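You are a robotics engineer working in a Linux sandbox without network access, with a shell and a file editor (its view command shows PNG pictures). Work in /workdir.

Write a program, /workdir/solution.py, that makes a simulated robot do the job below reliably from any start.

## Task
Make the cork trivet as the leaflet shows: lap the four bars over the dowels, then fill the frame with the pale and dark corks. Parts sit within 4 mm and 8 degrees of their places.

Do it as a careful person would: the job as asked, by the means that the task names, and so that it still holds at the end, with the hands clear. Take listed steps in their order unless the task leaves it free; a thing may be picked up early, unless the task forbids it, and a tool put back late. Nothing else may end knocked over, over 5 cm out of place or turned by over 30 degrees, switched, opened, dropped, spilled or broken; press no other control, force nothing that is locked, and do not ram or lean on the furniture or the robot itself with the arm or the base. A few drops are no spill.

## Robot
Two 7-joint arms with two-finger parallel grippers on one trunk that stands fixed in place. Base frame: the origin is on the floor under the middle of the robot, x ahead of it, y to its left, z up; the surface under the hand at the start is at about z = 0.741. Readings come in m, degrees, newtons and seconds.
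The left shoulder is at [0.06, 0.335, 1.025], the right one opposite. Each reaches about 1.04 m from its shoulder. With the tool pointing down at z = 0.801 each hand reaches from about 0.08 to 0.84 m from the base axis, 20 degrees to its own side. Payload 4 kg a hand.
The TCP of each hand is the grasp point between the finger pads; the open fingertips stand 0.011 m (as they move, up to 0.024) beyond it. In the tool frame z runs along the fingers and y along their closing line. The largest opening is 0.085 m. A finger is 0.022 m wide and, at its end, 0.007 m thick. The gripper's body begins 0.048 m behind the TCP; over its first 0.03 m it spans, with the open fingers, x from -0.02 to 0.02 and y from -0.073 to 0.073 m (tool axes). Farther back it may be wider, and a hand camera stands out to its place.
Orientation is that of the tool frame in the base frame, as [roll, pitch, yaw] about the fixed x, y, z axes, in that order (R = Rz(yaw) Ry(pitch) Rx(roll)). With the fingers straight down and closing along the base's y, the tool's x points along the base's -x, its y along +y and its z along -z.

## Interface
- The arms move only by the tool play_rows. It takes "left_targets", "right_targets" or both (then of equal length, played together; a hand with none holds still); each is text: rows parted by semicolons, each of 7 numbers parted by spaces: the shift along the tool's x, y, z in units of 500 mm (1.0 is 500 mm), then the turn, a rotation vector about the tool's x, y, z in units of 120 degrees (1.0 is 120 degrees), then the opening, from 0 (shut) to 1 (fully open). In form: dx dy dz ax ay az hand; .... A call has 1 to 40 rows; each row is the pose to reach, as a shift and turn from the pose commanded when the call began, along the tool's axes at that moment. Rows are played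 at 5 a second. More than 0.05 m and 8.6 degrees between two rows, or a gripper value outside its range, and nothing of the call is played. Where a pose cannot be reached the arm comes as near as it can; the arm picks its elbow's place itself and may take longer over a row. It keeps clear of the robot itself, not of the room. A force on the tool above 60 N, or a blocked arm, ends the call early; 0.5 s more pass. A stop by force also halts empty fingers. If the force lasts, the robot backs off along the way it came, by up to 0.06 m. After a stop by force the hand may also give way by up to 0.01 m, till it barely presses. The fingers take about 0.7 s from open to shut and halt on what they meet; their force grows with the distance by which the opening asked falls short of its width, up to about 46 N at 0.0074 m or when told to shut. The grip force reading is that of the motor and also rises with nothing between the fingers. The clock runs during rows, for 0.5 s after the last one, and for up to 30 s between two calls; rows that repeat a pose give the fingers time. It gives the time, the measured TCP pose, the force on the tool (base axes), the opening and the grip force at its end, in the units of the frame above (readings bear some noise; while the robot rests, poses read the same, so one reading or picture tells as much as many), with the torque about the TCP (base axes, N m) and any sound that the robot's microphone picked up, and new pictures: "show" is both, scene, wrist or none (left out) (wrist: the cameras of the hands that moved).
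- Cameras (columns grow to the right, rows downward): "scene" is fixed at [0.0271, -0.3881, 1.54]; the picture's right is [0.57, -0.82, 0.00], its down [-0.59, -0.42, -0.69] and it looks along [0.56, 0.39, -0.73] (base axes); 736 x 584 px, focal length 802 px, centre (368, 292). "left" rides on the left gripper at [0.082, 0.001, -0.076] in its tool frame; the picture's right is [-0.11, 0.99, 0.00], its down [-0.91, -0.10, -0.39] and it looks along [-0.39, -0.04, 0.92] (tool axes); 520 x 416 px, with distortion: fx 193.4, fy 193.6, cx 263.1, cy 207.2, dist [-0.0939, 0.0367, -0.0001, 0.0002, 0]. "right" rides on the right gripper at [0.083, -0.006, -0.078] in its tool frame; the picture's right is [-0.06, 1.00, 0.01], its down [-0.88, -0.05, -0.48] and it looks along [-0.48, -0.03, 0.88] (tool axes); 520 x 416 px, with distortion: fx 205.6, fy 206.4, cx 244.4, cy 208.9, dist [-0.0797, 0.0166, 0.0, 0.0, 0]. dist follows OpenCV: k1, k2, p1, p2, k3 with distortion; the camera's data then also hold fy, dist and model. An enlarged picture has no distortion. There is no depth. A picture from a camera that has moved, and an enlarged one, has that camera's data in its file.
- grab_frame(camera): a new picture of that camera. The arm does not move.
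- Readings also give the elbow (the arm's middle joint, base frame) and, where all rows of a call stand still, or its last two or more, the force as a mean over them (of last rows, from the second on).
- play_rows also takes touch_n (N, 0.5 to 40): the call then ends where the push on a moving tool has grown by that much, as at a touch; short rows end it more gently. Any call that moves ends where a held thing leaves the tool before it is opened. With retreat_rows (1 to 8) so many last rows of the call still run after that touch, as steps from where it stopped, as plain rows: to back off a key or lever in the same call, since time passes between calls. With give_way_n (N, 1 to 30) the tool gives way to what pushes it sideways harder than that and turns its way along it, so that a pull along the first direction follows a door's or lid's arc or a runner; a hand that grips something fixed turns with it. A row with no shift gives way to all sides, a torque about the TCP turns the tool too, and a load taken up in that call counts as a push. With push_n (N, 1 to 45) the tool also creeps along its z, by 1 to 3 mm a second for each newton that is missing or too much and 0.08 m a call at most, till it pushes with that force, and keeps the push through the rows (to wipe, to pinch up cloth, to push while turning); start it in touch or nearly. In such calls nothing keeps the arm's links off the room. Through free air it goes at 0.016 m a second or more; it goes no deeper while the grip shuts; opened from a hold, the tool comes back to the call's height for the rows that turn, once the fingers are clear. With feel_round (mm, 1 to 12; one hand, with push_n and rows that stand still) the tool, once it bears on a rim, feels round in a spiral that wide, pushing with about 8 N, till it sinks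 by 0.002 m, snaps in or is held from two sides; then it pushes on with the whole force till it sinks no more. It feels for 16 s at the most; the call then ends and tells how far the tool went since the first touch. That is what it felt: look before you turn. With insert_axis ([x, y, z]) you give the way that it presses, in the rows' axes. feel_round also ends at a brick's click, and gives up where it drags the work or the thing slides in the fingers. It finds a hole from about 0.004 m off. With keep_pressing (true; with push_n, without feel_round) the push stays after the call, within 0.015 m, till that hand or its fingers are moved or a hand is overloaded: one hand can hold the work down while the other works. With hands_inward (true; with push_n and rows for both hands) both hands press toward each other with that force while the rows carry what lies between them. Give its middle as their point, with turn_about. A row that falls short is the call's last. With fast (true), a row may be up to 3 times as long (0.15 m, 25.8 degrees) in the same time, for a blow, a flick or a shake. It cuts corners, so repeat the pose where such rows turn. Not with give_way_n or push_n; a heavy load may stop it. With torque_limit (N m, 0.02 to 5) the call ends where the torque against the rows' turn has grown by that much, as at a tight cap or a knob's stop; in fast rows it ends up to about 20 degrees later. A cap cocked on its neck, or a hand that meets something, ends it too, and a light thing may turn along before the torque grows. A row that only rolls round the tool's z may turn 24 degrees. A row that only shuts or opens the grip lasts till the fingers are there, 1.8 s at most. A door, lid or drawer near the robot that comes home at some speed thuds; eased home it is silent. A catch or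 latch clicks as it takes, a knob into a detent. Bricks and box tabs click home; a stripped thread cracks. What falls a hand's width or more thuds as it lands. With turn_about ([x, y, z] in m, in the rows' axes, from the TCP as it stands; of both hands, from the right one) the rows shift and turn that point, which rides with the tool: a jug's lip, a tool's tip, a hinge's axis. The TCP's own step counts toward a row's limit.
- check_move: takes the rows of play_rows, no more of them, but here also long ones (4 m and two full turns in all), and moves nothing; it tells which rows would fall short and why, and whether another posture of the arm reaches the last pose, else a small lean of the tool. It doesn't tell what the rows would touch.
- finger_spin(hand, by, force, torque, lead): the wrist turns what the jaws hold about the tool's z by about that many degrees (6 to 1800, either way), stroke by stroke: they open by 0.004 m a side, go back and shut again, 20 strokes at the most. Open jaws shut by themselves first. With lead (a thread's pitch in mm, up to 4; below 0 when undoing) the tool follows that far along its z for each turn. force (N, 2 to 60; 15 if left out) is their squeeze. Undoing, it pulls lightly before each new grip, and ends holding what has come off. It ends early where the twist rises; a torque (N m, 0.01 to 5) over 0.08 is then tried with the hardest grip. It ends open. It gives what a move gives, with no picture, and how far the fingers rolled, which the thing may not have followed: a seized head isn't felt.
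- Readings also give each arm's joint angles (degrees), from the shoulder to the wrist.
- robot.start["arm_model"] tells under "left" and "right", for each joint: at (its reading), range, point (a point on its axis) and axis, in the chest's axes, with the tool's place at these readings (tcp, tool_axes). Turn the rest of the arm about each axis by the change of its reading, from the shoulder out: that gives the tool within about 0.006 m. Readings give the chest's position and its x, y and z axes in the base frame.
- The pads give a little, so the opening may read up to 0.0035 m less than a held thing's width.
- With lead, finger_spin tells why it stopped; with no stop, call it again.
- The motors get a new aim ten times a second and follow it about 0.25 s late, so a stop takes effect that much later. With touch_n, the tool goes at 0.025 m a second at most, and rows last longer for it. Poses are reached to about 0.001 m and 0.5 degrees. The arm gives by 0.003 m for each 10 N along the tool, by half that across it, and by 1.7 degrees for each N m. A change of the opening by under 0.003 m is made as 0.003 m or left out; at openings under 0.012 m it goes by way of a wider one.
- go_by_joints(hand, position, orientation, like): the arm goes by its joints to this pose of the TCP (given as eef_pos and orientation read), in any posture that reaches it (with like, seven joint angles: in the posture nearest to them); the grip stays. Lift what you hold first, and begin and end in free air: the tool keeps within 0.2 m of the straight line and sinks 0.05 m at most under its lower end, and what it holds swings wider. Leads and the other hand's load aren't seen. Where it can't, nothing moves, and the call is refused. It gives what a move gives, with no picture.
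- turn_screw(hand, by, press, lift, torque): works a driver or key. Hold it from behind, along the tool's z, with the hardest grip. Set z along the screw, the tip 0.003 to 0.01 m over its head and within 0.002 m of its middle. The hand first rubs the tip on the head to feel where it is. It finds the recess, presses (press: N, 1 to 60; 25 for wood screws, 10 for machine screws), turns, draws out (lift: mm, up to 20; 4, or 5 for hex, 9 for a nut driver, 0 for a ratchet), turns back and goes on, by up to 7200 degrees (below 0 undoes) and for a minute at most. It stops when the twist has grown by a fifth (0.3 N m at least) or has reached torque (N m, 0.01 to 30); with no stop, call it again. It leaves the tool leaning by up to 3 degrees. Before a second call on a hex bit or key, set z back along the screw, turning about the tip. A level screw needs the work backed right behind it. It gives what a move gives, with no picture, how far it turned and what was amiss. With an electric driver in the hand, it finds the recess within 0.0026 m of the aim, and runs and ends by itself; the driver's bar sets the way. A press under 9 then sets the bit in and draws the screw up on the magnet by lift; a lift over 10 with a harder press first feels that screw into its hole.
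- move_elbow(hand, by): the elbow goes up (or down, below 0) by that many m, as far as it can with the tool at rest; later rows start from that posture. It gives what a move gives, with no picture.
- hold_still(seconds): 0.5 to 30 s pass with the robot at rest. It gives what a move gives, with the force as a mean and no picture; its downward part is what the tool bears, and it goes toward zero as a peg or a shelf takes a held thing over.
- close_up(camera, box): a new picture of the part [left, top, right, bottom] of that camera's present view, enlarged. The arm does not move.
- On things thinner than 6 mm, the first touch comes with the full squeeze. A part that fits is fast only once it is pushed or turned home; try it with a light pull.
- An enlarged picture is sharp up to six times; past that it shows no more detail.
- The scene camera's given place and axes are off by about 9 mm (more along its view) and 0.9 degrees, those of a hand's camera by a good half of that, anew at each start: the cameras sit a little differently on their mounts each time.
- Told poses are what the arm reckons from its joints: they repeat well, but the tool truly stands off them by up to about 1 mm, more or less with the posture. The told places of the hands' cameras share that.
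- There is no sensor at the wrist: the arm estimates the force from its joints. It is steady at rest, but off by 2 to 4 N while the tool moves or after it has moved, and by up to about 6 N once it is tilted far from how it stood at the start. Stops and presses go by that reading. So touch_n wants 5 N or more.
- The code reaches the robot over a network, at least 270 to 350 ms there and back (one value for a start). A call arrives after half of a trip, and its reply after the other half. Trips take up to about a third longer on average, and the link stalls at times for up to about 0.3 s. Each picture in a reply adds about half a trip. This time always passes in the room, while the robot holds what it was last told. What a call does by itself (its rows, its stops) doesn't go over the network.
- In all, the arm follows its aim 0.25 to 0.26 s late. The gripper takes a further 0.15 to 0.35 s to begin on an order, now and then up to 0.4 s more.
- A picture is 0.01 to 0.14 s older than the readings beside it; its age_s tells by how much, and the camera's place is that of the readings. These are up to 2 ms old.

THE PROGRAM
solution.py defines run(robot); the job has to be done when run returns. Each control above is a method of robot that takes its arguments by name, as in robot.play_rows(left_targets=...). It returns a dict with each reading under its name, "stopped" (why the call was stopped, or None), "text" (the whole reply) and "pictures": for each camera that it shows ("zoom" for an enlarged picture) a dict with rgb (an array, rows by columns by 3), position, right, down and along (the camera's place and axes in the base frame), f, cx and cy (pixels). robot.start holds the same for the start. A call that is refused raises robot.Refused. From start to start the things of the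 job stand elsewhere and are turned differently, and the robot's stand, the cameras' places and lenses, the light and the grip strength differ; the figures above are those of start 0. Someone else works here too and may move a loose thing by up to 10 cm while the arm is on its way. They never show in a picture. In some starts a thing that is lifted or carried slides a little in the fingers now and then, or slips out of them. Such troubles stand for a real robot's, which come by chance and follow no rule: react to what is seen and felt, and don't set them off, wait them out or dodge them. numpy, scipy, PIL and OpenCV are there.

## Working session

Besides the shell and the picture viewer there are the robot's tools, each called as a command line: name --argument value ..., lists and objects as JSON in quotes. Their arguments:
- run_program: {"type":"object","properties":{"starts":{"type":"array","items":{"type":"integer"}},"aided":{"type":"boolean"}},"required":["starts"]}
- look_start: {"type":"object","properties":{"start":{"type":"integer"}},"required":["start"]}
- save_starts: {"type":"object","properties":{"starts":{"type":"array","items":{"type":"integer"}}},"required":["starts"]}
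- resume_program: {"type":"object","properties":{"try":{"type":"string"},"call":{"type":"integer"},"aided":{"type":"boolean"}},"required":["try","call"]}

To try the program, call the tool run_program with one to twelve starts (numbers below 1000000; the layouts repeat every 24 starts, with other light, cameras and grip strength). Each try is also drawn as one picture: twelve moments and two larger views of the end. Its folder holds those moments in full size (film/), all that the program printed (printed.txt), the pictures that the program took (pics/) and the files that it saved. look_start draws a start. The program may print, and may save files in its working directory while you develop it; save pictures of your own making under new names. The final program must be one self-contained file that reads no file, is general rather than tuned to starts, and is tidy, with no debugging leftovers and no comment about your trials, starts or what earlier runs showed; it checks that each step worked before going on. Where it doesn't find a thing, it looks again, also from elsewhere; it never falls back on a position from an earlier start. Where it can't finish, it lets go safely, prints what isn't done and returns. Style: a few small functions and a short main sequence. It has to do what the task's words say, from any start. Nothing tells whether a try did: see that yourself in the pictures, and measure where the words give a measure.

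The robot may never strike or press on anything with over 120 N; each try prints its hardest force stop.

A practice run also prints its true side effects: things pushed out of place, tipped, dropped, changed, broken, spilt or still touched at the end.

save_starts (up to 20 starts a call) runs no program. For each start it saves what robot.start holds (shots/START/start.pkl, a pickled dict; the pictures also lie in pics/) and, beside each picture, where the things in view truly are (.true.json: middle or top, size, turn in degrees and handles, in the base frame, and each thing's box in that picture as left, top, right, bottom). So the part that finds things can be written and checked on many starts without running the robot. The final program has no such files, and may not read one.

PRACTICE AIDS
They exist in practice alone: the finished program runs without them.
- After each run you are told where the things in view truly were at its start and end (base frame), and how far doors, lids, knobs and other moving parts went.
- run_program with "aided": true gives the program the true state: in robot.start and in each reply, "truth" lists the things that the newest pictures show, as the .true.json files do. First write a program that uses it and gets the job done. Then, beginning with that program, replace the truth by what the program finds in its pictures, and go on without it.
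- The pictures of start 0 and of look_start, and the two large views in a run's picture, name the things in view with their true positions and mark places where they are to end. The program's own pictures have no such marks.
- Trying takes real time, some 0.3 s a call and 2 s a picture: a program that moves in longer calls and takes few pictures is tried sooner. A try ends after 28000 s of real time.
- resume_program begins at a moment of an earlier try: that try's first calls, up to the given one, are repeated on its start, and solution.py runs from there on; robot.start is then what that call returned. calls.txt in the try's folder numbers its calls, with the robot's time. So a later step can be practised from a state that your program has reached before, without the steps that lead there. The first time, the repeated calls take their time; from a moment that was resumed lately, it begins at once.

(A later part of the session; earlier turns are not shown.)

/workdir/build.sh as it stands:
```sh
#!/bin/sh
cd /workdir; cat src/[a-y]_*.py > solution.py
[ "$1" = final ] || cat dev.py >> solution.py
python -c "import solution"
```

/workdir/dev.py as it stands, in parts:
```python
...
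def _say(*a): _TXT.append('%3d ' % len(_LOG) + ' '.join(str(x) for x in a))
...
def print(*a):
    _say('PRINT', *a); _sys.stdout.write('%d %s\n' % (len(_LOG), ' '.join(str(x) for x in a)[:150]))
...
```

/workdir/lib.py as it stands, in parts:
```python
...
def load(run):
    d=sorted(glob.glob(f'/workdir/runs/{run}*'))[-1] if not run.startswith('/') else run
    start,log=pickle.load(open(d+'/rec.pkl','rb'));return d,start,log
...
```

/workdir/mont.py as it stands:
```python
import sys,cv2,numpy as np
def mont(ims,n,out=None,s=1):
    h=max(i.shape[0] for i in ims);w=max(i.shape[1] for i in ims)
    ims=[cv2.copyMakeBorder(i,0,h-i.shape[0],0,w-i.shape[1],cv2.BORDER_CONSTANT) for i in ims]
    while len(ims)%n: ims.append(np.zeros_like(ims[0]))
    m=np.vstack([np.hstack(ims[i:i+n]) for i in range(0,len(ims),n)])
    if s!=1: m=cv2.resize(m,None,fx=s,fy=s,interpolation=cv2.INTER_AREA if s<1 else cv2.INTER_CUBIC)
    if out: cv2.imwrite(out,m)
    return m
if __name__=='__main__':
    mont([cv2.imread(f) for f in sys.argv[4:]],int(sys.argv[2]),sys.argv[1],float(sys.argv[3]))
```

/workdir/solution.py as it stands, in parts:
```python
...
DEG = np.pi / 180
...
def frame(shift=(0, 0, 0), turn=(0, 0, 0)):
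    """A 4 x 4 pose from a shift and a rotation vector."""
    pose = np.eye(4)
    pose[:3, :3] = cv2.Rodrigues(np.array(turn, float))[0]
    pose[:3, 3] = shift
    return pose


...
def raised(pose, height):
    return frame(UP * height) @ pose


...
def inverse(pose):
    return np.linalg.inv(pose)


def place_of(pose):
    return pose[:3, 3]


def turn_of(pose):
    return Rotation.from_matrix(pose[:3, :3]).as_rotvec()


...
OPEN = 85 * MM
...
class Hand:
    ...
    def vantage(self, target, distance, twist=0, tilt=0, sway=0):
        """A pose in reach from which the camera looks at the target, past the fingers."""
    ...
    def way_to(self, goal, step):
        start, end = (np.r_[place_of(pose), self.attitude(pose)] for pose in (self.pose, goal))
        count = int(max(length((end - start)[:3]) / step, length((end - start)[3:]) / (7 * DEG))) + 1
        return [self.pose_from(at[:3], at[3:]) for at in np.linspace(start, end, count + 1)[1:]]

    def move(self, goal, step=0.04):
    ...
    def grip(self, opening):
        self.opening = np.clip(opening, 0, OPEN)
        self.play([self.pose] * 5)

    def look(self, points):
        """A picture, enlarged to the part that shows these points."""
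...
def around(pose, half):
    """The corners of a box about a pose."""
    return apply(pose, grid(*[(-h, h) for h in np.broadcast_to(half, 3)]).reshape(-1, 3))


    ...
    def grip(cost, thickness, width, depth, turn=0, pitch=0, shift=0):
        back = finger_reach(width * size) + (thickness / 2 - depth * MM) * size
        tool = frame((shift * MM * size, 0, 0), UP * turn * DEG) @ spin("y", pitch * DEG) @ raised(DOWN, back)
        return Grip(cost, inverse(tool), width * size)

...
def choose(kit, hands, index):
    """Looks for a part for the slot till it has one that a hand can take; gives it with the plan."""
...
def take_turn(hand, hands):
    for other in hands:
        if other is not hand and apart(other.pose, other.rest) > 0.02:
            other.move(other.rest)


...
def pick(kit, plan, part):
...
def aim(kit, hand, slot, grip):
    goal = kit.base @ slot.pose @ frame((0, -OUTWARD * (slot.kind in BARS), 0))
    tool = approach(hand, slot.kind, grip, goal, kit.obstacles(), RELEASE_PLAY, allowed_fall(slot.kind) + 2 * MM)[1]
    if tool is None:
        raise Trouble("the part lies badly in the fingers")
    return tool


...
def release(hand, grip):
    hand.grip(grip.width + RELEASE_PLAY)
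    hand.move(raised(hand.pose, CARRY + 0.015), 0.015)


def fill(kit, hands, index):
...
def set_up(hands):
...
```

```bash
cd /workdir && cat src/dev.py lib.py ev.py
```

```text
import glob,pickle,time
exec(''.join(open(f).read() for f in sorted(glob.glob('/workdir/src/[a-y]_*.py'))))
from mont import mont
np.set_printoptions(suppress=True,precision=2,linewidth=170)
def draw(view,items,k=2,others=Shape()):
    im=cv2.resize(np.clip(view.image,0,255).astype('u1')[...,::-1],None,fx=k,fy=k,interpolation=cv2.INTER_CUBIC)
    for i,(shape,pose) in enumerate(items):
        p,_=shape.edges(apply(inverse(pose),view.eye));p=apply(pose,p);p=p[view.shows(p,others)]
        for u in view.project(p): cv2.circle(im,tuple((((u+.5)*k-.5)*16).astype(int)),int(8*k+6),[(255,0,0),(0,255,0),(255,0,255),(0,0,0)][i%4],-1,cv2.LINE_AA,4)
    return im
def tool_of(e):
    T=np.eye(4);T[:3,:3]=e['R'];T[:3,3]=e['p'];return T
def view_of(e,m=np.eye(4)): return View(e['pic'],m,gripper_shape(e['w']).at(tool_of(e)))
def truth_base(S):
    return [t for e in S for t in (e['truth'] or []) if t['name']=='trivet base'][0]
def load(run):
    d=sorted(glob.glob(f'/workdir/runs/{run}*'))[-1] if not run.startswith('/') else run
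    start,log=pickle.load(open(d+'/rec.pkl','rb'));return d,start,log
def picture(d,log,n):
    k=sum(m=='close_up' for m,_,_ in log[:n])-1;f=sorted(glob.glob(d+'/pics/*_zoom.png'),key=lambda f:int(f.split('/')[-1].split('_')[0]))[k]
    return dict(log[n-1][2]['pictures']['zoom'],rgb=cv2.imread(f)[...,::-1].copy())
class Done(BaseException): pass
class Replay:
    Refused=KeyError
    def __init__(s,run,until=10**9): s.d,s.start,s.log=load(run);s.n=0;s.until=until
    def __getattr__(s,name):
        def call(**k):
            if s.n>=min(len(s.log),s.until) or s.log[s.n][0]!=name: raise Done(s.n)
            s.n+=1;c=dict(s.log[s.n-1][2])
            if c['pictures']: c['pictures']={'zoom':picture(s.d,s.log,s.n)}
            return c
        return call
def truth_at(log,n):
    for _,_,c in log[n-1::-1]:
        if c.get('truth'): return c['truth']
def views_of(run,ns,mount=None):
    d,start,log=load(run);out=[]
    for n in ns:
        h=log[n-1][1]['camera'];r=[c for m,_,c in log[:n] if m=='play_rows'][-1]
        T=frame(r[h+'_eef_pos'],Rotation.from_euler('xyz',r[h+'_orientation'],degrees=True).as_rotvec())
        out.append(View(picture(d,log,n),np.eye(4) if mount is None else mount,gripper_shape(r[h+'_width']).at(T)))
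    return out
from lib import *
import sys,re
def parts_of(T): return [t for t in T if t['name'].endswith(('frame bar',' cork'))]
for d in sorted(glob.glob(f'/workdir/runs/{sys.argv[1]}*')):
    _,start,log=load(d);txt=open(d+'/dbg.txt').read();o=''
    TT=[c['truth'] for _,_,c in log if c.get('truth') and any(t['name']=='trivet base' for t in c['truth'])]
    if TT:
        T=TT[-1];B=[t for t in T if t['name']=='trivet base'][0];size=B['size'][0]/SIDE
        base=frame((*B['centre'][:2],B['foot_top_z'][0]+PLATE*size),UP*((B['yaw']+45)%90-45)*DEG);E=[]
        for s in kit_slots(size):
            g=base@s.pose;c=[(length(t['centre']-place_of(g))*1e3,abs((t['yaw']-yaw_of(g)/DEG+90)%180-90)) for t in parts_of(T) if t['name'].startswith(s.kind)]
            E.append(min(c) if c else (999,0))
        E=np.array(E);ok=(E[:,0]<4)&(E[:,1]<8);o='in place %d/12 max %.1f mm %.0f deg'%(ok.sum(),E[ok,0].max(initial=0),E[ok,1].max(initial=0))
    print(d.split('/')[-1],len(log),'calls',o,'cal',re.findall(r'L (\S+) sup (\S+)',txt),'sits',txt.count(' True'))
    for l in txt.split('\n'):
        if 'PRINT' in l or 'Error' in l or ('stopped' in l and 'as much as was asked' not in l): print('   ',l[:150])
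```

```bash
cd /workdir && cat dev.py show.py stats.py t_plan.py t_sits.py mont.py; ls runs/009_start25 shots/0 shots/0/pics tmp; cat runs/009_start25/dbg.txt | head -80
```

```text
# ---- development recorder
import pickle as _pk, sys as _sys, time as _time, traceback as _tb
_run, _LOG, _TXT = run, [], []
def _say(*a): _TXT.append('%3d ' % len(_LOG) + ' '.join(str(x) for x in a))
class _Rec:
    def __init__(s, robot): s._r, s.start, s.Refused = robot, robot.start, robot.Refused
    def __getattr__(s, name):
        def call(**k):
            r = getattr(s._r, name)(**k)
            c = dict(r); c['pictures'] = {n: dict(p, rgb=None) for n, p in (r.get('pictures') or {}).items()}
            _LOG.append((name, k, c))
            if r.get('stopped'): _say('   stopped', r['stopped'][:90])
            return r
        return call
def _wrap(owner, name, show):
    get = owner.get if isinstance(owner, dict) else lambda n: getattr(owner, n)
    f = get(name)
    if f is None: return
    def g(*a, **k):
        r = f(*a, **k)
        t = show(r, *a, **k)
        if t is not None: _say(name, '<' + _sys._getframe(1).f_code.co_name + '>', t)
        return r
    owner.__setitem__(name, g) if isinstance(owner, dict) else setattr(owner, name, g)
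def _p(T): return str(np.round(np.r_[place_of(T) * 1e3, turn_of(T) / DEG], 1) + 0)
_G = globals()
np.set_printoptions(suppress=True, linewidth=200)
_wrap(_G, 'fit', lambda r, v, s, g, *a, **k: '%.2f d%s' % (r[0], _p(inverse(g) @ r[1])))
_wrap(_G, 'calibrate', lambda r, *a: 'mount %s base %s L %.1f sup %.2f' % (_p(r[0]), _p(r[1]), r[2] * 133, r[3]))
_wrap(_G, 'choose', lambda r, *a: '%s %s cost %.1f grip %.1f at %s att %s' % (r[1].kind, r[0].hand.name, r[0].cost, r[0].grip.cost, _p(r[1].pose), np.round(r[0].hand.attitude(r[0].tool) / DEG)))
_wrap(Kit, 'tinted', lambda r, k, v, p: '%s %.2f' % (p.kind, r))
_wrap(Kit, 'sits', lambda r, k, v, i: '%d %s' % (i, r))
_wrap(Kit, 'survey', lambda r, k, h, s: '%s %s' % (s, [p.kind for p in k.loose]))
_wrap(Hand, 'lower', lambda r, h, g, *a: 'short %.1f err %s F %s' % (r * 1e3, np.round((place_of(h.pose) - place_of(g)) * 1e3, 1), h.reading[h.name + '_wrist_force']))
_wrap(Hand, 'grip', lambda r, h, o: 'ask %.1f got %.1f' % (o * 1e3, h.width * 1e3))
def print(*a):
    _say('PRINT', *a); _sys.stdout.write('%d %s\n' % (len(_LOG), ' '.join(str(x) for x in a)[:150]))
def run(robot):
    try: _run(_Rec(robot))
    except Exception: _say(_tb.format_exc()); raise
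    finally:
        _pk.dump((robot.start, _LOG), open('rec.pkl', 'wb')); open('dbg.txt', 'w').write('\n'.join(_TXT) + '\n')
from lib import *
import sys
ims=[]
for a in sys.argv[1:]:
    r,ns=a.split(':');d,_,log=load(r)
    for n in ns.split(','):
        im=picture(d,log,int(n))['rgb'][...,::-1].copy();cv2.putText(im,f'{r[-2:]}:{n}',(4,18),0,.6,(0,0,0),2);ims.append(im)
mont(ims,min(4,len(ims)),'tmp/m1.png',0.7 if len(ims)>3 else 0.92)
import glob,re,sys,numpy as np
np.set_printoptions(suppress=True,precision=2,linewidth=170)
S={}
for d in sorted(sum((glob.glob(f'runs/{a}*') for a in sys.argv[1:]),[])):
    kind=None
    for l in open(d+'/dbg.txt'):
        m=re.search(r'choose <\w+> (\w+)',l)
        if m: kind=m[1];kind='bar' if kind in('teal','red') else kind
        m=re.search(r'fit <(pick|watch|sits)> (\S+) d\[(.*)\]',l)
        if m:
            v=np.array(m[3].split(),float);S.setdefault((m[1],kind),[]).append([float(m[2]),*abs(v)])
            if m[1]=='watch' and (abs(v[:3]).max()>3 or abs(v[3:]).max()>2.5): print(d[5:],kind,l.strip())
        m=re.search(r'lower <insert> short (\S+)',l)
        if m: S.setdefault(('short',kind),[]).append([float(m[1])])
for k in sorted(S):
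    a=np.array(S[k]);print(k,len(a),'low',np.sort(a[:,0])[:5],'med %.2f'%np.median(a[:,0]),'hi',np.sort(a[:,0])[-8:] if k[0]=='short' else a[:,1:].max(0))
from lib import *
class Rb: pass
for s in range(24,36):
    S=pickle.load(open(f'runs/006_start{s}/log.pkl','rb'));B=truth_base(S);size=B['size'][0]/SIDE
    rb=Rb();rb.start=pickle.load(open(f'shots/{s-24}/start.pkl','rb'));L,R=Hand(rb,'left'),Hand(rb,'right')
    base=frame((*B['centre'][:2],B['foot_top_z'][0]+PLATE*size),UP*(B['yaw']+90)*DEG);K=kit_shapes(size)
    T={(t['name'],*t['centre']):t for e in S[:2] for t in e['truth'] if t['name'].endswith(('bar','cork'))}
    parts=[Part(t['name'].split()[0],frame(t['centre'],UP*t['yaw']*DEG)) for t in T.values()]
    ob=(K['base']+box((-.5,-.6,-.1),(.5,.6,-PLATE*size))+box((.18,-.3,-.1),(.3,.3,.3))).at(base);out=[];t0=time.time()
    for slot in kit_slots(size):
        c=[p for p in parts if p.kind==slot.kind]
        if not c: out.append('none');continue
        p=min(c,key=lambda p:apart(p.pose,base));parts=[q for q in parts if q is not p]
        o=ob+union(K[q.kind].at(q.pose) for q in parts if apart(q.pose,p.pose)<.15)
        pl=plan_transfer((L,R) if p.kind in BARS else (R,L),p,base@slot.pose,o,size)
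        if pl:
            c,tool=approach(pl.hand,p.kind,pl.grip,base@slot.pose,o,RELEASE_PLAY,allowed_fall(p.kind))
            rel=inverse(base@slot.pose)@tool@pl.grip.hold;rp=inverse(p.pose)@pl.tool@pl.grip.hold
            a,b=pl.hand.attitude(pl.tool)/DEG,pl.hand.attitude(tool)/DEG
            out.append('%s%.1f g%.1f %d/%d>%d/%d '%(pl.hand.name[0],pl.cost,pl.grip.cost,length(a[:2]),a[2],length(b[:2]),b[2])+('r%d,%d'%(np.arccos(min(1,rp[2,2]))/DEG+.5,np.arccos(min(1,rel[2,2]))/DEG+.5) if p.kind in BARS else 'f%d'%(rel[2,3]*1e3)))
        else: out.append('FAIL')
        ob=ob+K[slot.kind].at(base@slot.pose)
    print(s,'%.0fs'%(time.time()-t0),' | '.join(out))
from lib import *
import lib,sys
R={};ims=[]
old=Kit.sits
def sits(k,view,index):
    for i in range(12):
        s=k.slots[i];g=k.base@s.pose;rest=k.trivet(i).at(k.base);sh=k.shapes[s.kind]
        if index<3 and i>3: continue
        u,p=fit([view],sh,g,(1.5,1.5,1.5,0,2,2),rest)
        e=Edges(view,k.trivet(i),k.base,.6*MM);hid=sh.at(p).depth(apply(k.base,e.points),view.eye,-1.5*MM)>0
        R.setdefault((s.kind,i in k.filled),[]).append((u,k.tinted(view,Part(s.kind,p)),e.hits(k.base)[hid].mean() if hid.any() else 0,near(p,g)))
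    return old(k,view,index)
Kit.sits=sits
lib.plan_transfer0=lib.plan_transfer
for r in sys.argv[1:]:
    try: run(Replay(r))
    except Done as e: print('cut',e)
for k in sorted(R):
    a=np.array(R[k],float);print(k,len(a),*[np.percentile(a[:,j],(0,5,50,95,100)) for j in range(3)],a[:,3].mean())
import sys,cv2,numpy as np
def mont(ims,n,out=None,s=1):
    h=max(i.shape[0] for i in ims);w=max(i.shape[1] for i in ims)
    ims=[cv2.copyMakeBorder(i,0,h-i.shape[0],0,w-i.shape[1],cv2.BORDER_CONSTANT) for i in ims]
    while len(ims)%n: ims.append(np.zeros_like(ims[0]))
    m=np.vstack([np.hstack(ims[i:i+n]) for i in range(0,len(ims),n)])
    if s!=1: m=cv2.resize(m,None,fx=s,fy=s,interpolation=cv2.INTER_AREA if s<1 else cv2.INTER_CUBIC)
    if out: cv2.imwrite(out,m)
    return m
if __name__=='__main__':
    mont([cv2.imread(f) for f in sys.argv[4:]],int(sys.argv[2]),sys.argv[1],float(sys.argv[3]))
runs/009_start25:
calls.txt
dbg.txt
film.png
printed.txt
rec.pkl
solution.py

shots/0:
pics
start.pkl

shots/0/pics:
000_left.json
000_left.png
000_left.true.json
000_right.json
000_right.png
000_right.true.json
000_scene.json
000_scene.png
000_scene.true.json

tmp:
cal.pkl
m1.png
m2.png
x0.npy
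  3 fit <<genexpr>> 0.75 d[ 0.2 -1.2  4.2  0.   0.  -1.6]
  3 fit <<genexpr>> 0.30 d[-0.5  1.8 -1.5  0.   0.  -1.3]
  3 fit <<genexpr>> 0.28 d[ 2.4  1.5 -4.   0.   0.   0.2]
 14 fit <<genexpr>> 0.84 d[0.2 0.2 2.9 0.  0.  0.1]
 14 fit <<genexpr>> 0.42 d[-0.8 -0.3  2.7  0.   0.  -1.4]
 14 fit <<genexpr>> 0.40 d[-1.5 -0.5  2.7  0.   0.   0. ]
 14 fit <<genexpr>> 0.89 d[ 0.2 -0.1  0.6  0.   0.   0. ]
 14 fit <<genexpr>> 0.44 d[ 0.4 -0.5  0.7  0.   0.   0. ]
 14 fit <<genexpr>> 0.42 d[1.  0.5 0.8 0.  0.  0. ]
 14 fit <<genexpr>> 0.81 d[-0.9  0.7  2.   0.   0.   0.1]
 14 fit <<genexpr>> 0.42 d[ 2.  -0.2 -1.6  0.   0.   0.1]
 14 fit <<genexpr>> 0.35 d[-1.   0.2  1.9  0.   0.   0.1]
 14 fit <<genexpr>> 0.84 d[ 0.3 -0.1 -0.3  0.   0.   0. ]
 14 fit <<genexpr>> 0.41 d[ 1.1  0.4 -0.1  0.   0.   0. ]
 14 fit <<genexpr>> 0.37 d[-1.   0.7 -0.4  0.   0.  -1.5]
 14 fit <<genexpr>> 0.87 d[-0.6  0.9 -0.4  0.   0.   0.1]
 14 fit <<genexpr>> 0.37 d[-0.1  0.3 -0.7  0.   0.   0. ]
 14 fit <<genexpr>> 0.36 d[ 0.6  0.2 -0.7  0.   0.   0.1]
 14 fit <<genexpr>> 0.88 d[0.6 0.5 0.3 0.  0.  0. ]
 14 fit <<genexpr>> 0.44 d[-1.5 -0.2  0.2  0.   0.   0. ]
 14 fit <<genexpr>> 0.45 d[ 1.6 -0.3  0.3  0.   0.   0. ]
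 14 calibrate <measure_base> mount [ 1.4 -3.1 -0.7  0.2  0.1 -0.2] base [635.   57.7 746.5   0.    0.   -1.4] L 129.3 sup 0.80
 17 fit <<genexpr>> 0.83 d[ 0.3 -0.7  4.8  0.   0.  -1.1]
 17 fit <<genexpr>> 0.37 d[-0.4  0.4  2.6  0.   0.   1.7]
 17 fit <<genexpr>> 0.29 d[0.4 0.9 0.8 0.  0.  0.4]
 28 fit <<genexpr>> 0.90 d[-0.7 -0.2  2.7  0.   0.   0. ]
 28 fit <<genexpr>> 0.45 d[ 0.1 -0.4 -4.8  0.   0.  -0.1]
 28 fit <<genexpr>> 0.43 d[ 2.3  0.5 -4.7  0.   0.  -1.5]
 28 fit <<genexpr>> 0.93 d[0.2 0.2 0.7 0.  0.  0. ]
 28 fit <<genexpr>> 0.46 d[-0.6  0.7 -4.   0.   0.  -1.5]
 28 fit <<genexpr>> 0.47 d[ 1.1 -0.2  0.8  0.   0.   0. ]
 28 fit <<genexpr>> 0.89 d[ 1.3  0.7 -1.   0.   0.   0. ]
 28 fit <<genexpr>> 0.42 d[-0.7  0.2 -0.9  0.   0.  -0.1]
 28 fit <<genexpr>> 0.25 d[ 1.   0.6 -1.   0.   0.  -0.3]
 28 fit <<genexpr>> 0.86 d[-0.7  0.4  2.5  0.   0.   0. ]
 28 fit <<genexpr>> 0.41 d[-2.6 -0.1  2.5  0.   0.   0. ]
 28 fit <<genexpr>> 0.40 d[-0.5 -0.5 -1.9  0.   0.  -0.1]
 28 fit <<genexpr>> 0.91 d[-1.3 -1.1 -0.6  0.   0.   0.1]
 28 fit <<genexpr>> 0.41 d[ 0.4 -0.6 -0.6  0.   0.   0.1]
 28 fit <<genexpr>> 0.31 d[-0.6 -0.2  2.2  0.   0.   1.6]
 28 fit <<genexpr>> 0.89 d[0.  0.6 1.1 0.  0.  0. ]
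 28 fit <<genexpr>> 0.46 d[0.6 0.  0.5 0.  0.  0. ]
 28 fit <<genexpr>> 0.46 d[-0.4  2.  -3.4  0.   0.   0. ]
 28 calibrate <measure_base> mount [ 5.7 -1.   0.9 -0.2 -0.1  0.5] base [635.4  57.7 746.4   0.    0.   -1.5] L 129.4 sup 0.87
 30 fit <pin> 0.84 d[ 0.2  0.4 -0.1  0.   0.  -0.4]
 30 tinted <survey> teal 1.00
 30 fit <pin> 0.91 d[ 0.1  0.  -0.1  0.  -0.1  0. ]
 30 tinted <survey> teal 1.00
 30 fit <pin> 0.95 d[-0.7 -0.3  0.   0.  -0.1 -0.4]
 30 tinted <survey> red 1.00
 30 fit <pin> 0.69 d[-0.2 -0.6  0.   0.   0.  -1.4]
 30 tinted <survey> red 1.00
 30 fit <pin> 0.21 d[0.4 0.4 0.  0.  0.  0.1]
 30 fit <pin> 0.79 d[-0.5  0.8  0.   0.   0.  -0.4]
 30 tinted <survey> pale 0.34
 30 survey <choose> (0, 0.19) ['teal', 'teal', 'red', 'red']
 30 choose <fill> teal left cost 0.6 grip 0.6 at [535.1 232.7 749.2   0.    0.   98.6] att [ 0.  0. 99.]
 32 fit <pick> 0.92 d[-0.3 -0.2 -0.1  0.   0.3  0. ]
 32 tinted <pick> teal 1.00
 33 grip <pick> ask 27.6 got 27.3
 34 lower <pick> short -0.3 err [-0.1 -0.8 -0.3] F [1.0, -0.4, 0.7]
 35 grip <pick> ask 7.6 got 15.6
 38 fit <<genexpr>> 0.84 d[-0.1  0.1  0.   0.   0.   0. ]
 38 fit <watch> 0.91 d[ 0.8 -0.1 -0.1  0.   0.1 -0.2]
 40 fit <<genexpr>> 0.86 d[0.2 0.2 0.  0.  0.  0. ]
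 40 fit <watch> 0.88 d[ 0.1 -0.4  0.5  0.  -0.1 -0.1]
 41 lower <insert> short 3.6 err [1.1 0.2 3.6] F [-0.3, -0.4, 3.5]
 42 fit <<genexpr>> 0.82 d[ 0.7 -0.4  0.   0.   0.   0.2]
 42 fit <watch> 0.88 d[-0.4  0.4 -0.8 -0.1  0.   0. ]
 43 grip <release> ask 20.6 got 20.8
 46 fit <<genexpr>> 0.79 d[ 0.3 -0.2  0.   0.   0.   0. ]
 46 fit <sits> 0.91 d[ 0.2 -0.6  0.1  0.   0.3 -0.2]
 46 tinted <sits> teal 1.00
 46 sits <fill> 0 True
 48 fit <pin> 0.91 d[ 0.2 -0.2 -0.1  0.  -0.1  0. ]
 48 tinted <survey> teal 1.00
 48 fit <pin> 0.28 d[ 0.5  0.3  0.   0.  -0.1 -1.1]
 48 fit <pin> 0.94 d[ 0.4  0.1  0.   0.  -0.1 -0.4]
 48 tinted <survey> red 1.00
 48 fit <pin> 0.69 d[-0.3 -0.8  0.   0.   0.  -1.3]
```

View /workdir/start0/pics/000_scene.png

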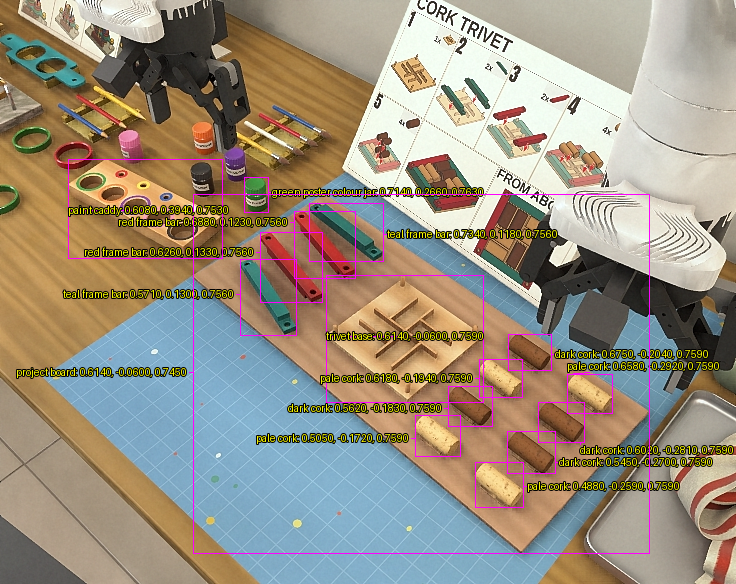

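```bash
cd /workdir && git init -q 2>/dev/null; mkdir -p old/v1 && cp src/*.py dev.py old/v1/ && cat > exp_drop.py <<'EOF'


def _views(kit, hand, target, tag):
    hand.opening = OPEN
    for twist, tilt, sway in ((0, 0, -20), (0, 0, 20), (0, 25, 0)):
        hand.move(hand.vantage(target, 0.24, twist, tilt, sway))
        hand.look(around(frame(target), (0.15, 0.15, 0)))
        _META.append(dict(n=len(_LOG), tag=tag, hand=hand.name, mount=hand.mount_error, base=kit.base, size=kit.size, filled=list(kit.filled), target=target))
_META = []
def _run(robot):
    rng = np.random.default_rng(int(robot.start['pictures']['scene']['rgb'].sum()))
    hands = [Hand(robot, "left"), Hand(robot, "right")]
    kit = set_up(hands)
    mode = rng.integers(3)
    _say('mode', mode)
    drops = [(0, 1, 2, 3), (2, 3, 4, 5, 6, 7), (5, 6, 7, 9, 10, 11)][mode]
    try:
        for index in range(max(drops) + 1):
            try:
                if index not in drops:
                    fill(kit, hands, index)
                    if index >= 3:
                        take_turn(hands[1], hands); _views(kit, hands[1], place_of(kit.base), 'placed')
                    continue
                slot = kit.slots[index]
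                plan, part = choose(kit, hands, index)
                hand = plan.hand
                take_turn(hand, hands)
                pick(kit, plan, part)
                way = hand.way_to(raised(aim(kit, hand, slot, plan.grip), 0.04), 0.03)[:34]
                k = int(len(way) * rng.uniform(0.3, 1.1))
                way = (way + way[-1:] * 6)[:k + 5]
                back, rows = inverse(hand.pose), []
                for i, pose in enumerate(way):
                    row = [*place_of(back @ pose) / 0.5, *turn_of(back @ pose) / (120 * DEG), (hand.opening if i < k else plan.grip.width + 0.005) / OPEN]
                    rows.append(" ".join(f"{value:.6f}" for value in row))
                hand.reading = robot.play_rows(**{hand.name + "_targets": "; ".join(rows)})
                release(hand, plan.grip)
                _say('DROP', index, k, len(way))
                _views(kit, hand, place_of(kit.base) + (0, 0.07 * (1 if index < 4 else -1), 0), 'drop')
            except Trouble as t:
                print(t)
    finally:
        _pk.dump(_META, open('meta.pkl', 'wb'))
    take_turn(None, hands)
EOF
./build.sh && cat exp_drop.py >> solution.py && python -c "import solution"; python - <<'EOF'
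import pickle
s,log=pickle.load(open('/workdir/runs/009_start25/rec.pkl','rb'))
T=[c['truth'] for _,_,c in log if c.get('truth')][-1]
for t in T[:8]: print(t)
EOF
```

```text
{'name': 'trivet base', 'centre': [0.636, 0.058, 0.752], 'size': [0.129, 0.129, 0.022], 'yaw': -91.0, 'tilt': 0, 'foot_top_z': [0.741, 0.763]}
{'name': 'teal frame bar', 'centre': [0.694, 0.057, 0.755], 'size': [0.129, 0.016, 0.016], 'yaw': 89.0, 'tilt': 0, 'foot_top_z': [0.747, 0.763]}
{'name': 'teal frame bar', 'centre': [0.579, 0.058, 0.755], 'size': [0.129, 0.016, 0.016], 'yaw': 89.0, 'tilt': 0, 'foot_top_z': [0.747, 0.763]}
{'name': 'red frame bar', 'centre': [0.638, 0.115, 0.755], 'size': [0.129, 0.016, 0.016], 'yaw': -1.0, 'tilt': 0, 'foot_top_z': [0.747, 0.763]}
{'name': 'red frame bar', 'centre': [0.636, 0.0, 0.755], 'size': [0.129, 0.016, 0.016], 'yaw': -1.0, 'tilt': 0, 'foot_top_z': [0.747, 0.763]}
{'name': 'pale cork', 'centre': [0.624, 0.084, 0.758], 'size': [0.045, 0.022, 0.022], 'yaw': -91.0, 'tilt': 8, 'foot_top_z': [0.746, 0.77]}
{'name': 'pale cork', 'centre': [0.673, 0.032, 0.758], 'size': [0.045, 0.022, 0.022], 'yaw': -91.0, 'tilt': 9, 'foot_top_z': [0.745, 0.77]}
{'name': 'dark cork', 'centre': [0.611, 0.045, 0.758], 'size': [0.045, 0.022, 0.022], 'yaw': 179.0, 'tilt': 13, 'foot_top_z': [0.744, 0.771]}
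```

run_program --starts '[48,49,50,51,52,53,54]' --aided true

```text
start 48: the program ran to its end; ended at 498 s after 248 calls; force stops 0; side effects: none; picture: runs/010_start48/film.png
truly, at the start (base frame, m): trivet base middle [0.614, -0.06, 0.759], turned -101.0 degrees; teal frame bar middle [0.571, 0.13, 0.756], turned -116.0 degrees; teal frame bar middle [0.734, 0.118, 0.756], turned 76.0 degrees; red frame bar middle [0.626, 0.133, 0.756], turned 67.0 degrees; red frame bar middle [0.688, 0.123, 0.756], turned -114.0 degrees; pale cork middle [0.505, -0.172, 0.759], turned -101.0 degrees; pale cork middle [0.488, -0.259, 0.759], turned 79.0 degrees; dark cork middle [0.675, -0.204, 0.759], turned 79.0 degrees; dark cork middle [0.602, -0.281, 0.759], turned 79.0 degrees; pale cork middle [0.618, -0.194, 0.759], turned -101.0 degrees; pale cork middle [0.658, -0.292, 0.759], turned 79.0 degrees; dark cork middle [0.562, -0.183, 0.759], turned -101.0 degrees; dark cork middle [0.545, -0.27, 0.759], turned 79.0 degrees; project board middle [0.614, -0.06, 0.745], turned -101.0 degrees; towel middle [0.616, -0.485, 0.766], its own corners [[0.508, -0.473, 0.746], [0.591, -0.532, 0.746], [0.748, -0.457, 0.76], [0.646, -0.524, 0.799]], 18% lying open; green poster colour jar middle [0.714, 0.266, 0.763], turned -76.0 degrees
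truly, at the end (base frame, m): trivet base middle [0.615, -0.06, 0.759], turned -101.0 degrees; teal frame bar middle [0.677, -0.072, 0.762], turned -101.0 degrees; teal frame bar middle [0.553, -0.049, 0.762], turned 79.0 degrees; red frame bar middle [0.627, 0.002, 0.762], turned -11.0 degrees; red frame bar middle [0.604, -0.122, 0.762], turned 169.0 degrees; pale cork middle [0.607, -0.05, 0.773], turned -87.0 degrees; pale cork middle [0.574, -0.052, 0.775], turned 80.0 degrees; dark cork middle [0.652, -0.024, 0.765], turned -12.0 degrees; dark cork middle [0.602, -0.28, 0.759], turned 79.0 degrees; pale cork middle [0.652, -0.094, 0.765], turned -101.0 degrees; pale cork middle [0.624, -0.09, 0.765], turned 79.0 degrees; dark cork middle [0.579, -0.097, 0.765], turned 169.0 degrees; dark cork middle [0.645, -0.051, 0.765], turned -11.0 degrees; paint caddy middle [0.608, 0.394, 0.753], turned -91.0 degrees; towel middle [0.616, -0.485, 0.766], its own corners [[0.508, -0.473, 0.746], [0.591, -0.532, 0.746], [0.748, -0.457, 0.76], [0.646, -0.524, 0.799]], 18% lying open; green bangle middle [0.499, 0.59, 0.747], turned 39.0 degrees
247 the right arm stopped: stopped in row 5 (right hand): the held thing left the tool; the commanded pose is now the measured one

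start 49: the program ran to its end; ended at 178 s after 84 calls; force stops 0; side effects: none; picture: runs/010_start49/film.png
truly, at the start (base frame, m): trivet base middle [0.635, 0.057, 0.752], turned -91.0 degrees; teal frame bar middle [0.535, 0.232, 0.749], turned 99.0 degrees; teal frame bar middle [0.737, 0.203, 0.749], turned 81.0 degrees; red frame bar middle [0.579, 0.224, 0.749], turned 110.0 degrees; red frame bar middle [0.671, 0.239, 0.749], turned 108.0 degrees; pale cork middle [0.536, -0.058, 0.752], turned -91.0 degrees; pale cork middle [0.597, -0.14, 0.752], turned -91.0 degrees; dark cork middle [0.726, -0.063, 0.752], turned -91.0 degrees; dark cork middle [0.662, -0.156, 0.752], turned 86.0 degrees; pale cork middle [0.663, -0.062, 0.752], turned -91.0 degrees; pale cork middle [0.724, -0.144, 0.752], turned -91.0 degrees; dark cork middle [0.599, -0.06, 0.752], turned -91.0 degrees; dark cork middle [0.537, -0.126, 0.752], turned 81.0 degrees
truly, at the end (base frame, m): trivet base middle [0.635, 0.057, 0.752], turned -91.0 degrees; teal frame bar middle [0.596, 0.155, 0.764], turned 91.0 degrees; teal frame bar middle [0.647, 0.122, 0.76], turned 90.0 degrees; red frame bar middle [0.58, 0.224, 0.749], turned 110.0 degrees; red frame bar middle [0.655, 0.178, 0.765], turned 42.0 degrees; pale cork middle [0.536, -0.058, 0.752], turned -91.0 degrees; pale cork middle [0.597, -0.14, 0.752], turned -91.0 degrees; dark cork middle [0.726, -0.063, 0.752], turned -91.0 degrees; dark cork middle [0.662, -0.156, 0.752], turned 86.0 degrees; pale cork middle [0.663, -0.062, 0.752], turned -91.0 degrees; pale cork middle [0.724, -0.144, 0.752], turned -91.0 degrees; dark cork middle [0.599, -0.06, 0.752], turned -91.0 degrees;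 dark cork middle [0.537, -0.126, 0.752], turned 81.0 degrees; paint caddy middle [0.511, 0.465, 0.748], turned -137.0 degrees; black poster colour jar middle [0.642, 0.45, 0.758], turned -106.0 degrees; steel tray middle [0.651, -0.41, 0.745], turned -90.0 degrees
83 the red part is not where I saw it

start 50: the program ran to its end; ended at 526 s after 260 calls; force stops 0; side effects: none; picture: runs/010_start50/film.png
truly, at the start (base frame, m): trivet base middle [0.629, 0.05, 0.749], turned -89.0 degrees; teal frame bar middle [0.534, 0.232, 0.746], turned -89.0 degrees; teal frame bar middle [0.656, 0.234, 0.746], turned -89.0 degrees; red frame bar middle [0.595, 0.233, 0.746], turned -89.0 degrees; red frame bar middle [0.713, 0.216, 0.746], turned -87.0 degrees; pale cork middle [0.541, -0.083, 0.749], turned 91.0 degrees; pale cork middle [0.723, -0.079, 0.749], turned -90.0 degrees; dark cork middle [0.604, -0.171, 0.749], turned -89.0 degrees; dark cork middle [0.726, -0.168, 0.749], turned -89.0 degrees; pale cork middle [0.665, -0.169, 0.749], turned 91.0 degrees; pale cork middle [0.663, -0.08, 0.749], turned -89.0 degrees; dark cork middle [0.602, -0.081, 0.749], turned 91.0 degrees; dark cork middle [0.543, -0.172, 0.749], turned 91.0 degrees; towel middle [0.685, -0.359, 0.758], its own corners [[0.556, -0.368, 0.736], [0.661, -0.406, 0.736], [0.795, -0.308, 0.741], [0.719, -0.389, 0.785]], 19% lying open; steel tray middle [0.657, -0.38, 0.741], turned -89.0 degrees; project board middle [0.629, 0.05, 0.736], turned -89.0 degrees
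truly, at the end (base frame, m): trivet base middle [0.63, 0.049, 0.749], turned -89.0 degrees; teal frame bar middle [0.568, 0.047, 0.752], turned -89.0 degrees; teal frame bar middle [0.692, 0.05, 0.752], turned -89.0 degrees; red frame bar middle [0.628, 0.111, 0.752], turned -179.0 degrees; red frame bar middle [0.631, -0.013, 0.752], turned -179.0 degrees; pale cork middle [0.673, 0.021, 0.755], turned 91.0 degrees; pale cork middle [0.607, 0.032, 0.765], turned -100.0 degrees; dark cork middle [0.656, 0.091, 0.755], turned -178.0 degrees; dark cork middle [0.695, -0.035, 0.749], turned -170.0 degrees; pale cork middle [0.589, 0.075, 0.755], turned 90.0 degrees; pale cork middle [0.644, 0.024, 0.759], turned -89.0 degrees; dark cork middle [0.59, 0.037, 0.781], turned 1.0 degrees; dark cork middle [0.543, -0.172, 0.749], turned 91.0 degrees; paint caddy middle [0.537, 0.522, 0.745], turned -84.0 degrees; green poster colour jar middle [0.66, 0.385, 0.756], turned -104.0 degrees; purple poster colour jar middle [0.652, 0.457, 0.756], turned -112.0 degrees

start 51: the program ran to its end; ended at 208 s after 97 calls; force stops 0; side effects: none; picture: runs/010_start51/film.png
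truly, at the start (base frame, m): trivet base middle [0.707, 0.029, 0.767], turned -108.0 degrees; teal frame bar middle [0.688, 0.227, 0.764], turned -97.0 degrees; teal frame bar middle [0.791, 0.191, 0.764], turned -108.0 degrees; red frame bar middle [0.748, 0.211, 0.764], turned 72.0 degrees; red frame bar middle [0.841, 0.179, 0.764], turned 70.0 degrees; pale cork middle [0.584, -0.066, 0.767], turned -108.0 degrees; pale cork middle [0.669, -0.186, 0.767], turned 72.0 degrees; dark cork middle [0.725, -0.204, 0.767], turned -108.0 degrees; dark cork middle [0.613, -0.167, 0.767], turned 72.0 degrees; pale cork middle [0.696, -0.103, 0.767], turned -108.0 degrees; pale cork middle [0.753, -0.121, 0.767], turned -108.0 degrees; dark cork middle [0.64, -0.084, 0.767], turned -108.0 degrees; dark cork middle [0.532, -0.161, 0.767], turned 89.0 degrees; project board middle [0.707, 0.029, 0.754], turned -108.0 degrees; green poster colour jar middle [0.781, 0.345, 0.772], turned -89.0 degrees; towel middle [0.644, -0.382, 0.773], its own corners [[0.53, -0.361, 0.754], [0.614, -0.421, 0.754], [0.766, -0.36, 0.761], [0.677, -0.432, 0.781]], 18% lying open
truly, at the end (base frame, m): trivet base middle [0.707, 0.029, 0.767], turned -108.0 degrees; teal frame bar middle [0.792, 0.001, 0.764], turned -108.0 degrees; teal frame bar middle [0.741, 0.123, 0.768], turned -125.0 degrees; red frame bar middle [0.702, 0.048, 0.779], turned 22.0 degrees; red frame bar middle [0.841, 0.179, 0.764], turned 70.0 degrees; pale cork middle [0.584, -0.066, 0.767], turned -108.0 degrees; pale cork middle [0.669, -0.186, 0.767], turned 72.0 degrees; dark cork middle [0.725, -0.204, 0.767], turned -108.0 degrees; dark cork middle [0.613, -0.167, 0.767], turned 72.0 degrees; pale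 cork middle [0.696, -0.103, 0.767], turned -108.0 degrees; pale cork middle [0.753, -0.121, 0.767], turned -108.0 degrees; dark cork middle [0.64, -0.084, 0.767], turned -108.0 degrees; dark cork middle [0.532, -0.161, 0.767], turned 89.0 degrees; steel tray middle [0.618, -0.402, 0.759], turned -103.0 degrees; towel middle [0.644, -0.382, 0.773], its own corners [[0.53, -0.361, 0.754], [0.614, -0.421, 0.754], [0.766, -0.36, 0.761], [0.677, -0.432, 0.781]], 18% lying open; paint caddy middle [0.7, 0.513, 0.762], turned -105.0 degrees

start 52: the program ran to its end; ended at 295 s after 146 calls; force stops 0; side effects: none; picture: runs/010_start52/film.png
truly, at the start (base frame, m): trivet base middle [0.599, 0.078, 0.753], turned -87.0 degrees; teal frame bar middle [0.51, 0.265, 0.75], turned -108.0 degrees; teal frame bar middle [0.564, 0.277, 0.75], turned 92.0 degrees; red frame bar middle [0.604, 0.271, 0.75], turned -99.0 degrees; red frame bar middle [0.656, 0.271, 0.75], turned 79.0 degrees; pale cork middle [0.517, -0.061, 0.753], turned -87.0 degrees; pale cork middle [0.582, -0.139, 0.753], turned 87.0 degrees; dark cork middle [0.693, -0.052, 0.753], turned -87.0 degrees; dark cork middle [0.639, -0.147, 0.753], turned -87.0 degrees; pale cork middle [0.635, -0.055, 0.753], turned -87.0 degrees; pale cork middle [0.698, -0.144, 0.753], turned -87.0 degrees; dark cork middle [0.576, -0.058, 0.753], turned -87.0 degrees; dark cork middle [0.522, -0.153, 0.753], turned -87.0 degrees; towel middle [0.691, -0.338, 0.762], its own corners [[0.564, -0.358, 0.742], [0.675, -0.38, 0.742], [0.798, -0.274, 0.75], [0.756, -0.355, 0.769]], 21% lying open; steel tray middle [0.665, -0.367, 0.747], turned -86.0 degrees; project board middle [0.599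, 0.078, 0.741], turned -87.0 degrees
truly, at the end (base frame, m): trivet base middle [0.599, 0.078, 0.753], turned -87.0 degrees; teal frame bar middle [0.543, 0.075, 0.756], turned -88.0 degrees; teal frame bar middle [0.655, 0.08, 0.756], turned 93.0 degrees; red frame bar middle [0.524, 0.3, 0.75], turned -98.0 degrees; red frame bar middle [0.656, 0.271, 0.75], turned 79.0 degrees; pale cork middle [0.612, 0.039, 0.759], turned -90.0 degrees; pale cork middle [0.638, 0.006, 0.757], turned 84.0 degrees; dark cork middle [0.693, -0.052, 0.753], turned -87.0 degrees; dark cork middle [0.639, -0.147, 0.753], turned -87.0 degrees; pale cork middle [0.57, 0.024, 0.759], turned -92.0 degrees; pale cork middle [0.597, -0.028, 0.753], turned -88.0 degrees; dark cork middle [0.576, -0.058, 0.753], turned -87.0 degrees; dark cork middle [0.522, -0.153, 0.753], turned -87.0 degrees; paint caddy middle [0.51, 0.51, 0.75], turned -86.0 degrees; green poster colour jar middle [0.616, 0.431, 0.76], turned -89.0 degrees; black poster colour jar middle [0.592, 0.535, 0.76], turned -61.0 degrees
68 the red part is not where I saw it
76 the left arm stopped: stopped in row 5 (left hand): the held thing left the tool; the commanded pose is now the measured one

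start 53: the program ran to its end; ended at 524 s after 258 calls; force stops 0; side effects: none; picture: runs/010_start53/film.png
truly, at the start (base frame, m): trivet base middle [0.635, -0.058, 0.75], turned -103.0 degrees; teal frame bar middle [0.569, 0.139, 0.747], turned 55.0 degrees; teal frame bar middle [0.705, 0.106, 0.747], turned -103.0 degrees; red frame bar middle [0.642, 0.12, 0.747], turned -103.0 degrees; red frame bar middle [0.765, 0.109, 0.747], turned 69.0 degrees; pale cork middle [0.511, -0.159, 0.75], turned -103.0 degrees; pale cork middle [0.556, -0.256, 0.75], turned -103.0 degrees; dark cork middle [0.701, -0.201, 0.75], turned -103.0 degrees; dark cork middle [0.619, -0.27, 0.75], turned -103.0 degrees; pale cork middle [0.638, -0.187, 0.75], turned -103.0 degrees; pale cork middle [0.686, -0.276, 0.75], turned 80.0 degrees; dark cork middle [0.575, -0.173, 0.75], turned -103.0 degrees; dark cork middle [0.493, -0.242, 0.75], turned -103.0 degrees; green poster colour jar middle [0.712, 0.266, 0.757], turned -60.0 degrees; project board middle [0.635, -0.058, 0.738], turned -103.0 degrees; paint caddy middle [0.585, 0.42, 0.747], turned -55.0 degrees
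truly, at the end (base frame, m): trivet base middle [0.637, -0.058, 0.75], turned -102.0 degrees; teal frame bar middle [0.692, -0.069, 0.753], turned 78.0 degrees; teal frame bar middle [0.581, -0.047, 0.753], turned -101.0 degrees; red frame bar middle [0.648, -0.003, 0.753], turned 168.0 degrees; red frame bar middle [0.625, -0.113, 0.753], turned -12.0 degrees; pale cork middle [0.509, -0.111, 0.75], turned -79.0 degrees; pale cork middle [0.597, -0.172, 0.75], turned -102.0 degrees; dark cork middle [0.659, -0.145, 0.75], turned -172.0 degrees; dark cork middle [0.664, -0.051, 0.756], turned 168.0 degrees; pale cork middle [0.603, -0.029, 0.76], turned -101.0 degrees; pale cork middle [0.668, -0.09, 0.756], turned 78.0 degrees; dark cork middle [0.609, -0.065, 0.756], turned 169.0 degrees; dark cork middle [0.669, -0.026, 0.756], turned 168.0 degrees; paint caddy middle [0.585, 0.42, 0.747], turned -55.0 degrees; towel middle [0.622, -0.475, 0.759], its own corners [[0.504, -0.459, 0.738], [0.597, -0.508, 0.738], [0.742, -0.426, 0.742], [0.638, -0.434, 0.784]], 18% lying open; steel tray middle [0.589, -0.49, 0.743], turned -98.0 degrees

start 54: the program ran to its end; ended at 325 s after 161 calls; force stops 0; side effects: none; picture: runs/010_start54/film.png
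truly, at the start (base frame, m): trivet base middle [0.586, 0.082, 0.754], turned -97.0 degrees; teal frame bar middle [0.504, 0.288, 0.75], turned 90.0 degrees; teal frame bar middle [0.645, 0.269, 0.75], turned -105.0 degrees; red frame bar middle [0.565, 0.268, 0.75], turned 78.0 degrees; red frame bar middle [0.707, 0.23, 0.75], turned -80.0 degrees; pale cork middle [0.477, -0.034, 0.754], turned -97.0 degrees; pale cork middle [0.528, -0.127, 0.754], turned -97.0 degrees; dark cork middle [0.661, -0.056, 0.754], turned -97.0 degrees; dark cork middle [0.59, -0.135, 0.754], turned 79.0 degrees; pale cork middle [0.6, -0.049, 0.754], turned -97.0 degrees; pale cork middle [0.651, -0.142, 0.754], turned -97.0 degrees; dark cork middle [0.538, -0.041, 0.754], turned -97.0 degrees; dark cork middle [0.466, -0.12, 0.754], turned -97.0 degrees; green poster colour jar middle [0.635, 0.396, 0.758], turned -111.0 degrees; project board middle [0.586, 0.082, 0.74], turned -97.0 degrees; purple poster colour jar middle [0.658, 0.486, 0.758], turned -84.0 degrees
truly, at the end (base frame, m): trivet base middle [0.585, 0.082, 0.754], turned -97.0 degrees; teal frame bar middle [0.504, 0.288, 0.75], turned 90.0 degrees; teal frame bar middle [0.523, 0.089, 0.757], turned -97.0 degrees; red frame bar middle [0.578, 0.06, 0.769], turned 5.0 degrees; red frame bar middle [0.707, 0.23, 0.75], turned -80.0 degrees; pale cork middle [0.477, -0.034, 0.754], turned -97.0 degrees; pale cork middle [0.576, 0.114, 0.76], turned -96.0 degrees; dark cork middle [0.661, -0.056, 0.754], turned -97.0 degrees; dark cork middle [0.59, -0.135, 0.753], turned 80.0 degrees; pale cork middle [0.64, 0.031, 0.76], turned -147.0 degrees; pale cork middle [0.547, 0.113, 0.764], turned -97.0 degrees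; dark cork middle [0.538, -0.041, 0.754], turned -97.0 degrees; dark cork middle [0.466, -0.12, 0.754], turned -97.0 degrees; paint caddy middle [0.465, 0.537, 0.748], turned -46.0 degrees; green poster colour jar middle [0.635, 0.396, 0.758], turned -111.0 degrees; steel tray middle [0.632, -0.37, 0.747], turned -89.0 degrees
39 the left arm stopped: stopped in row 5 (left hand): the held thing left the tool; the commanded pose is now the measured one
```

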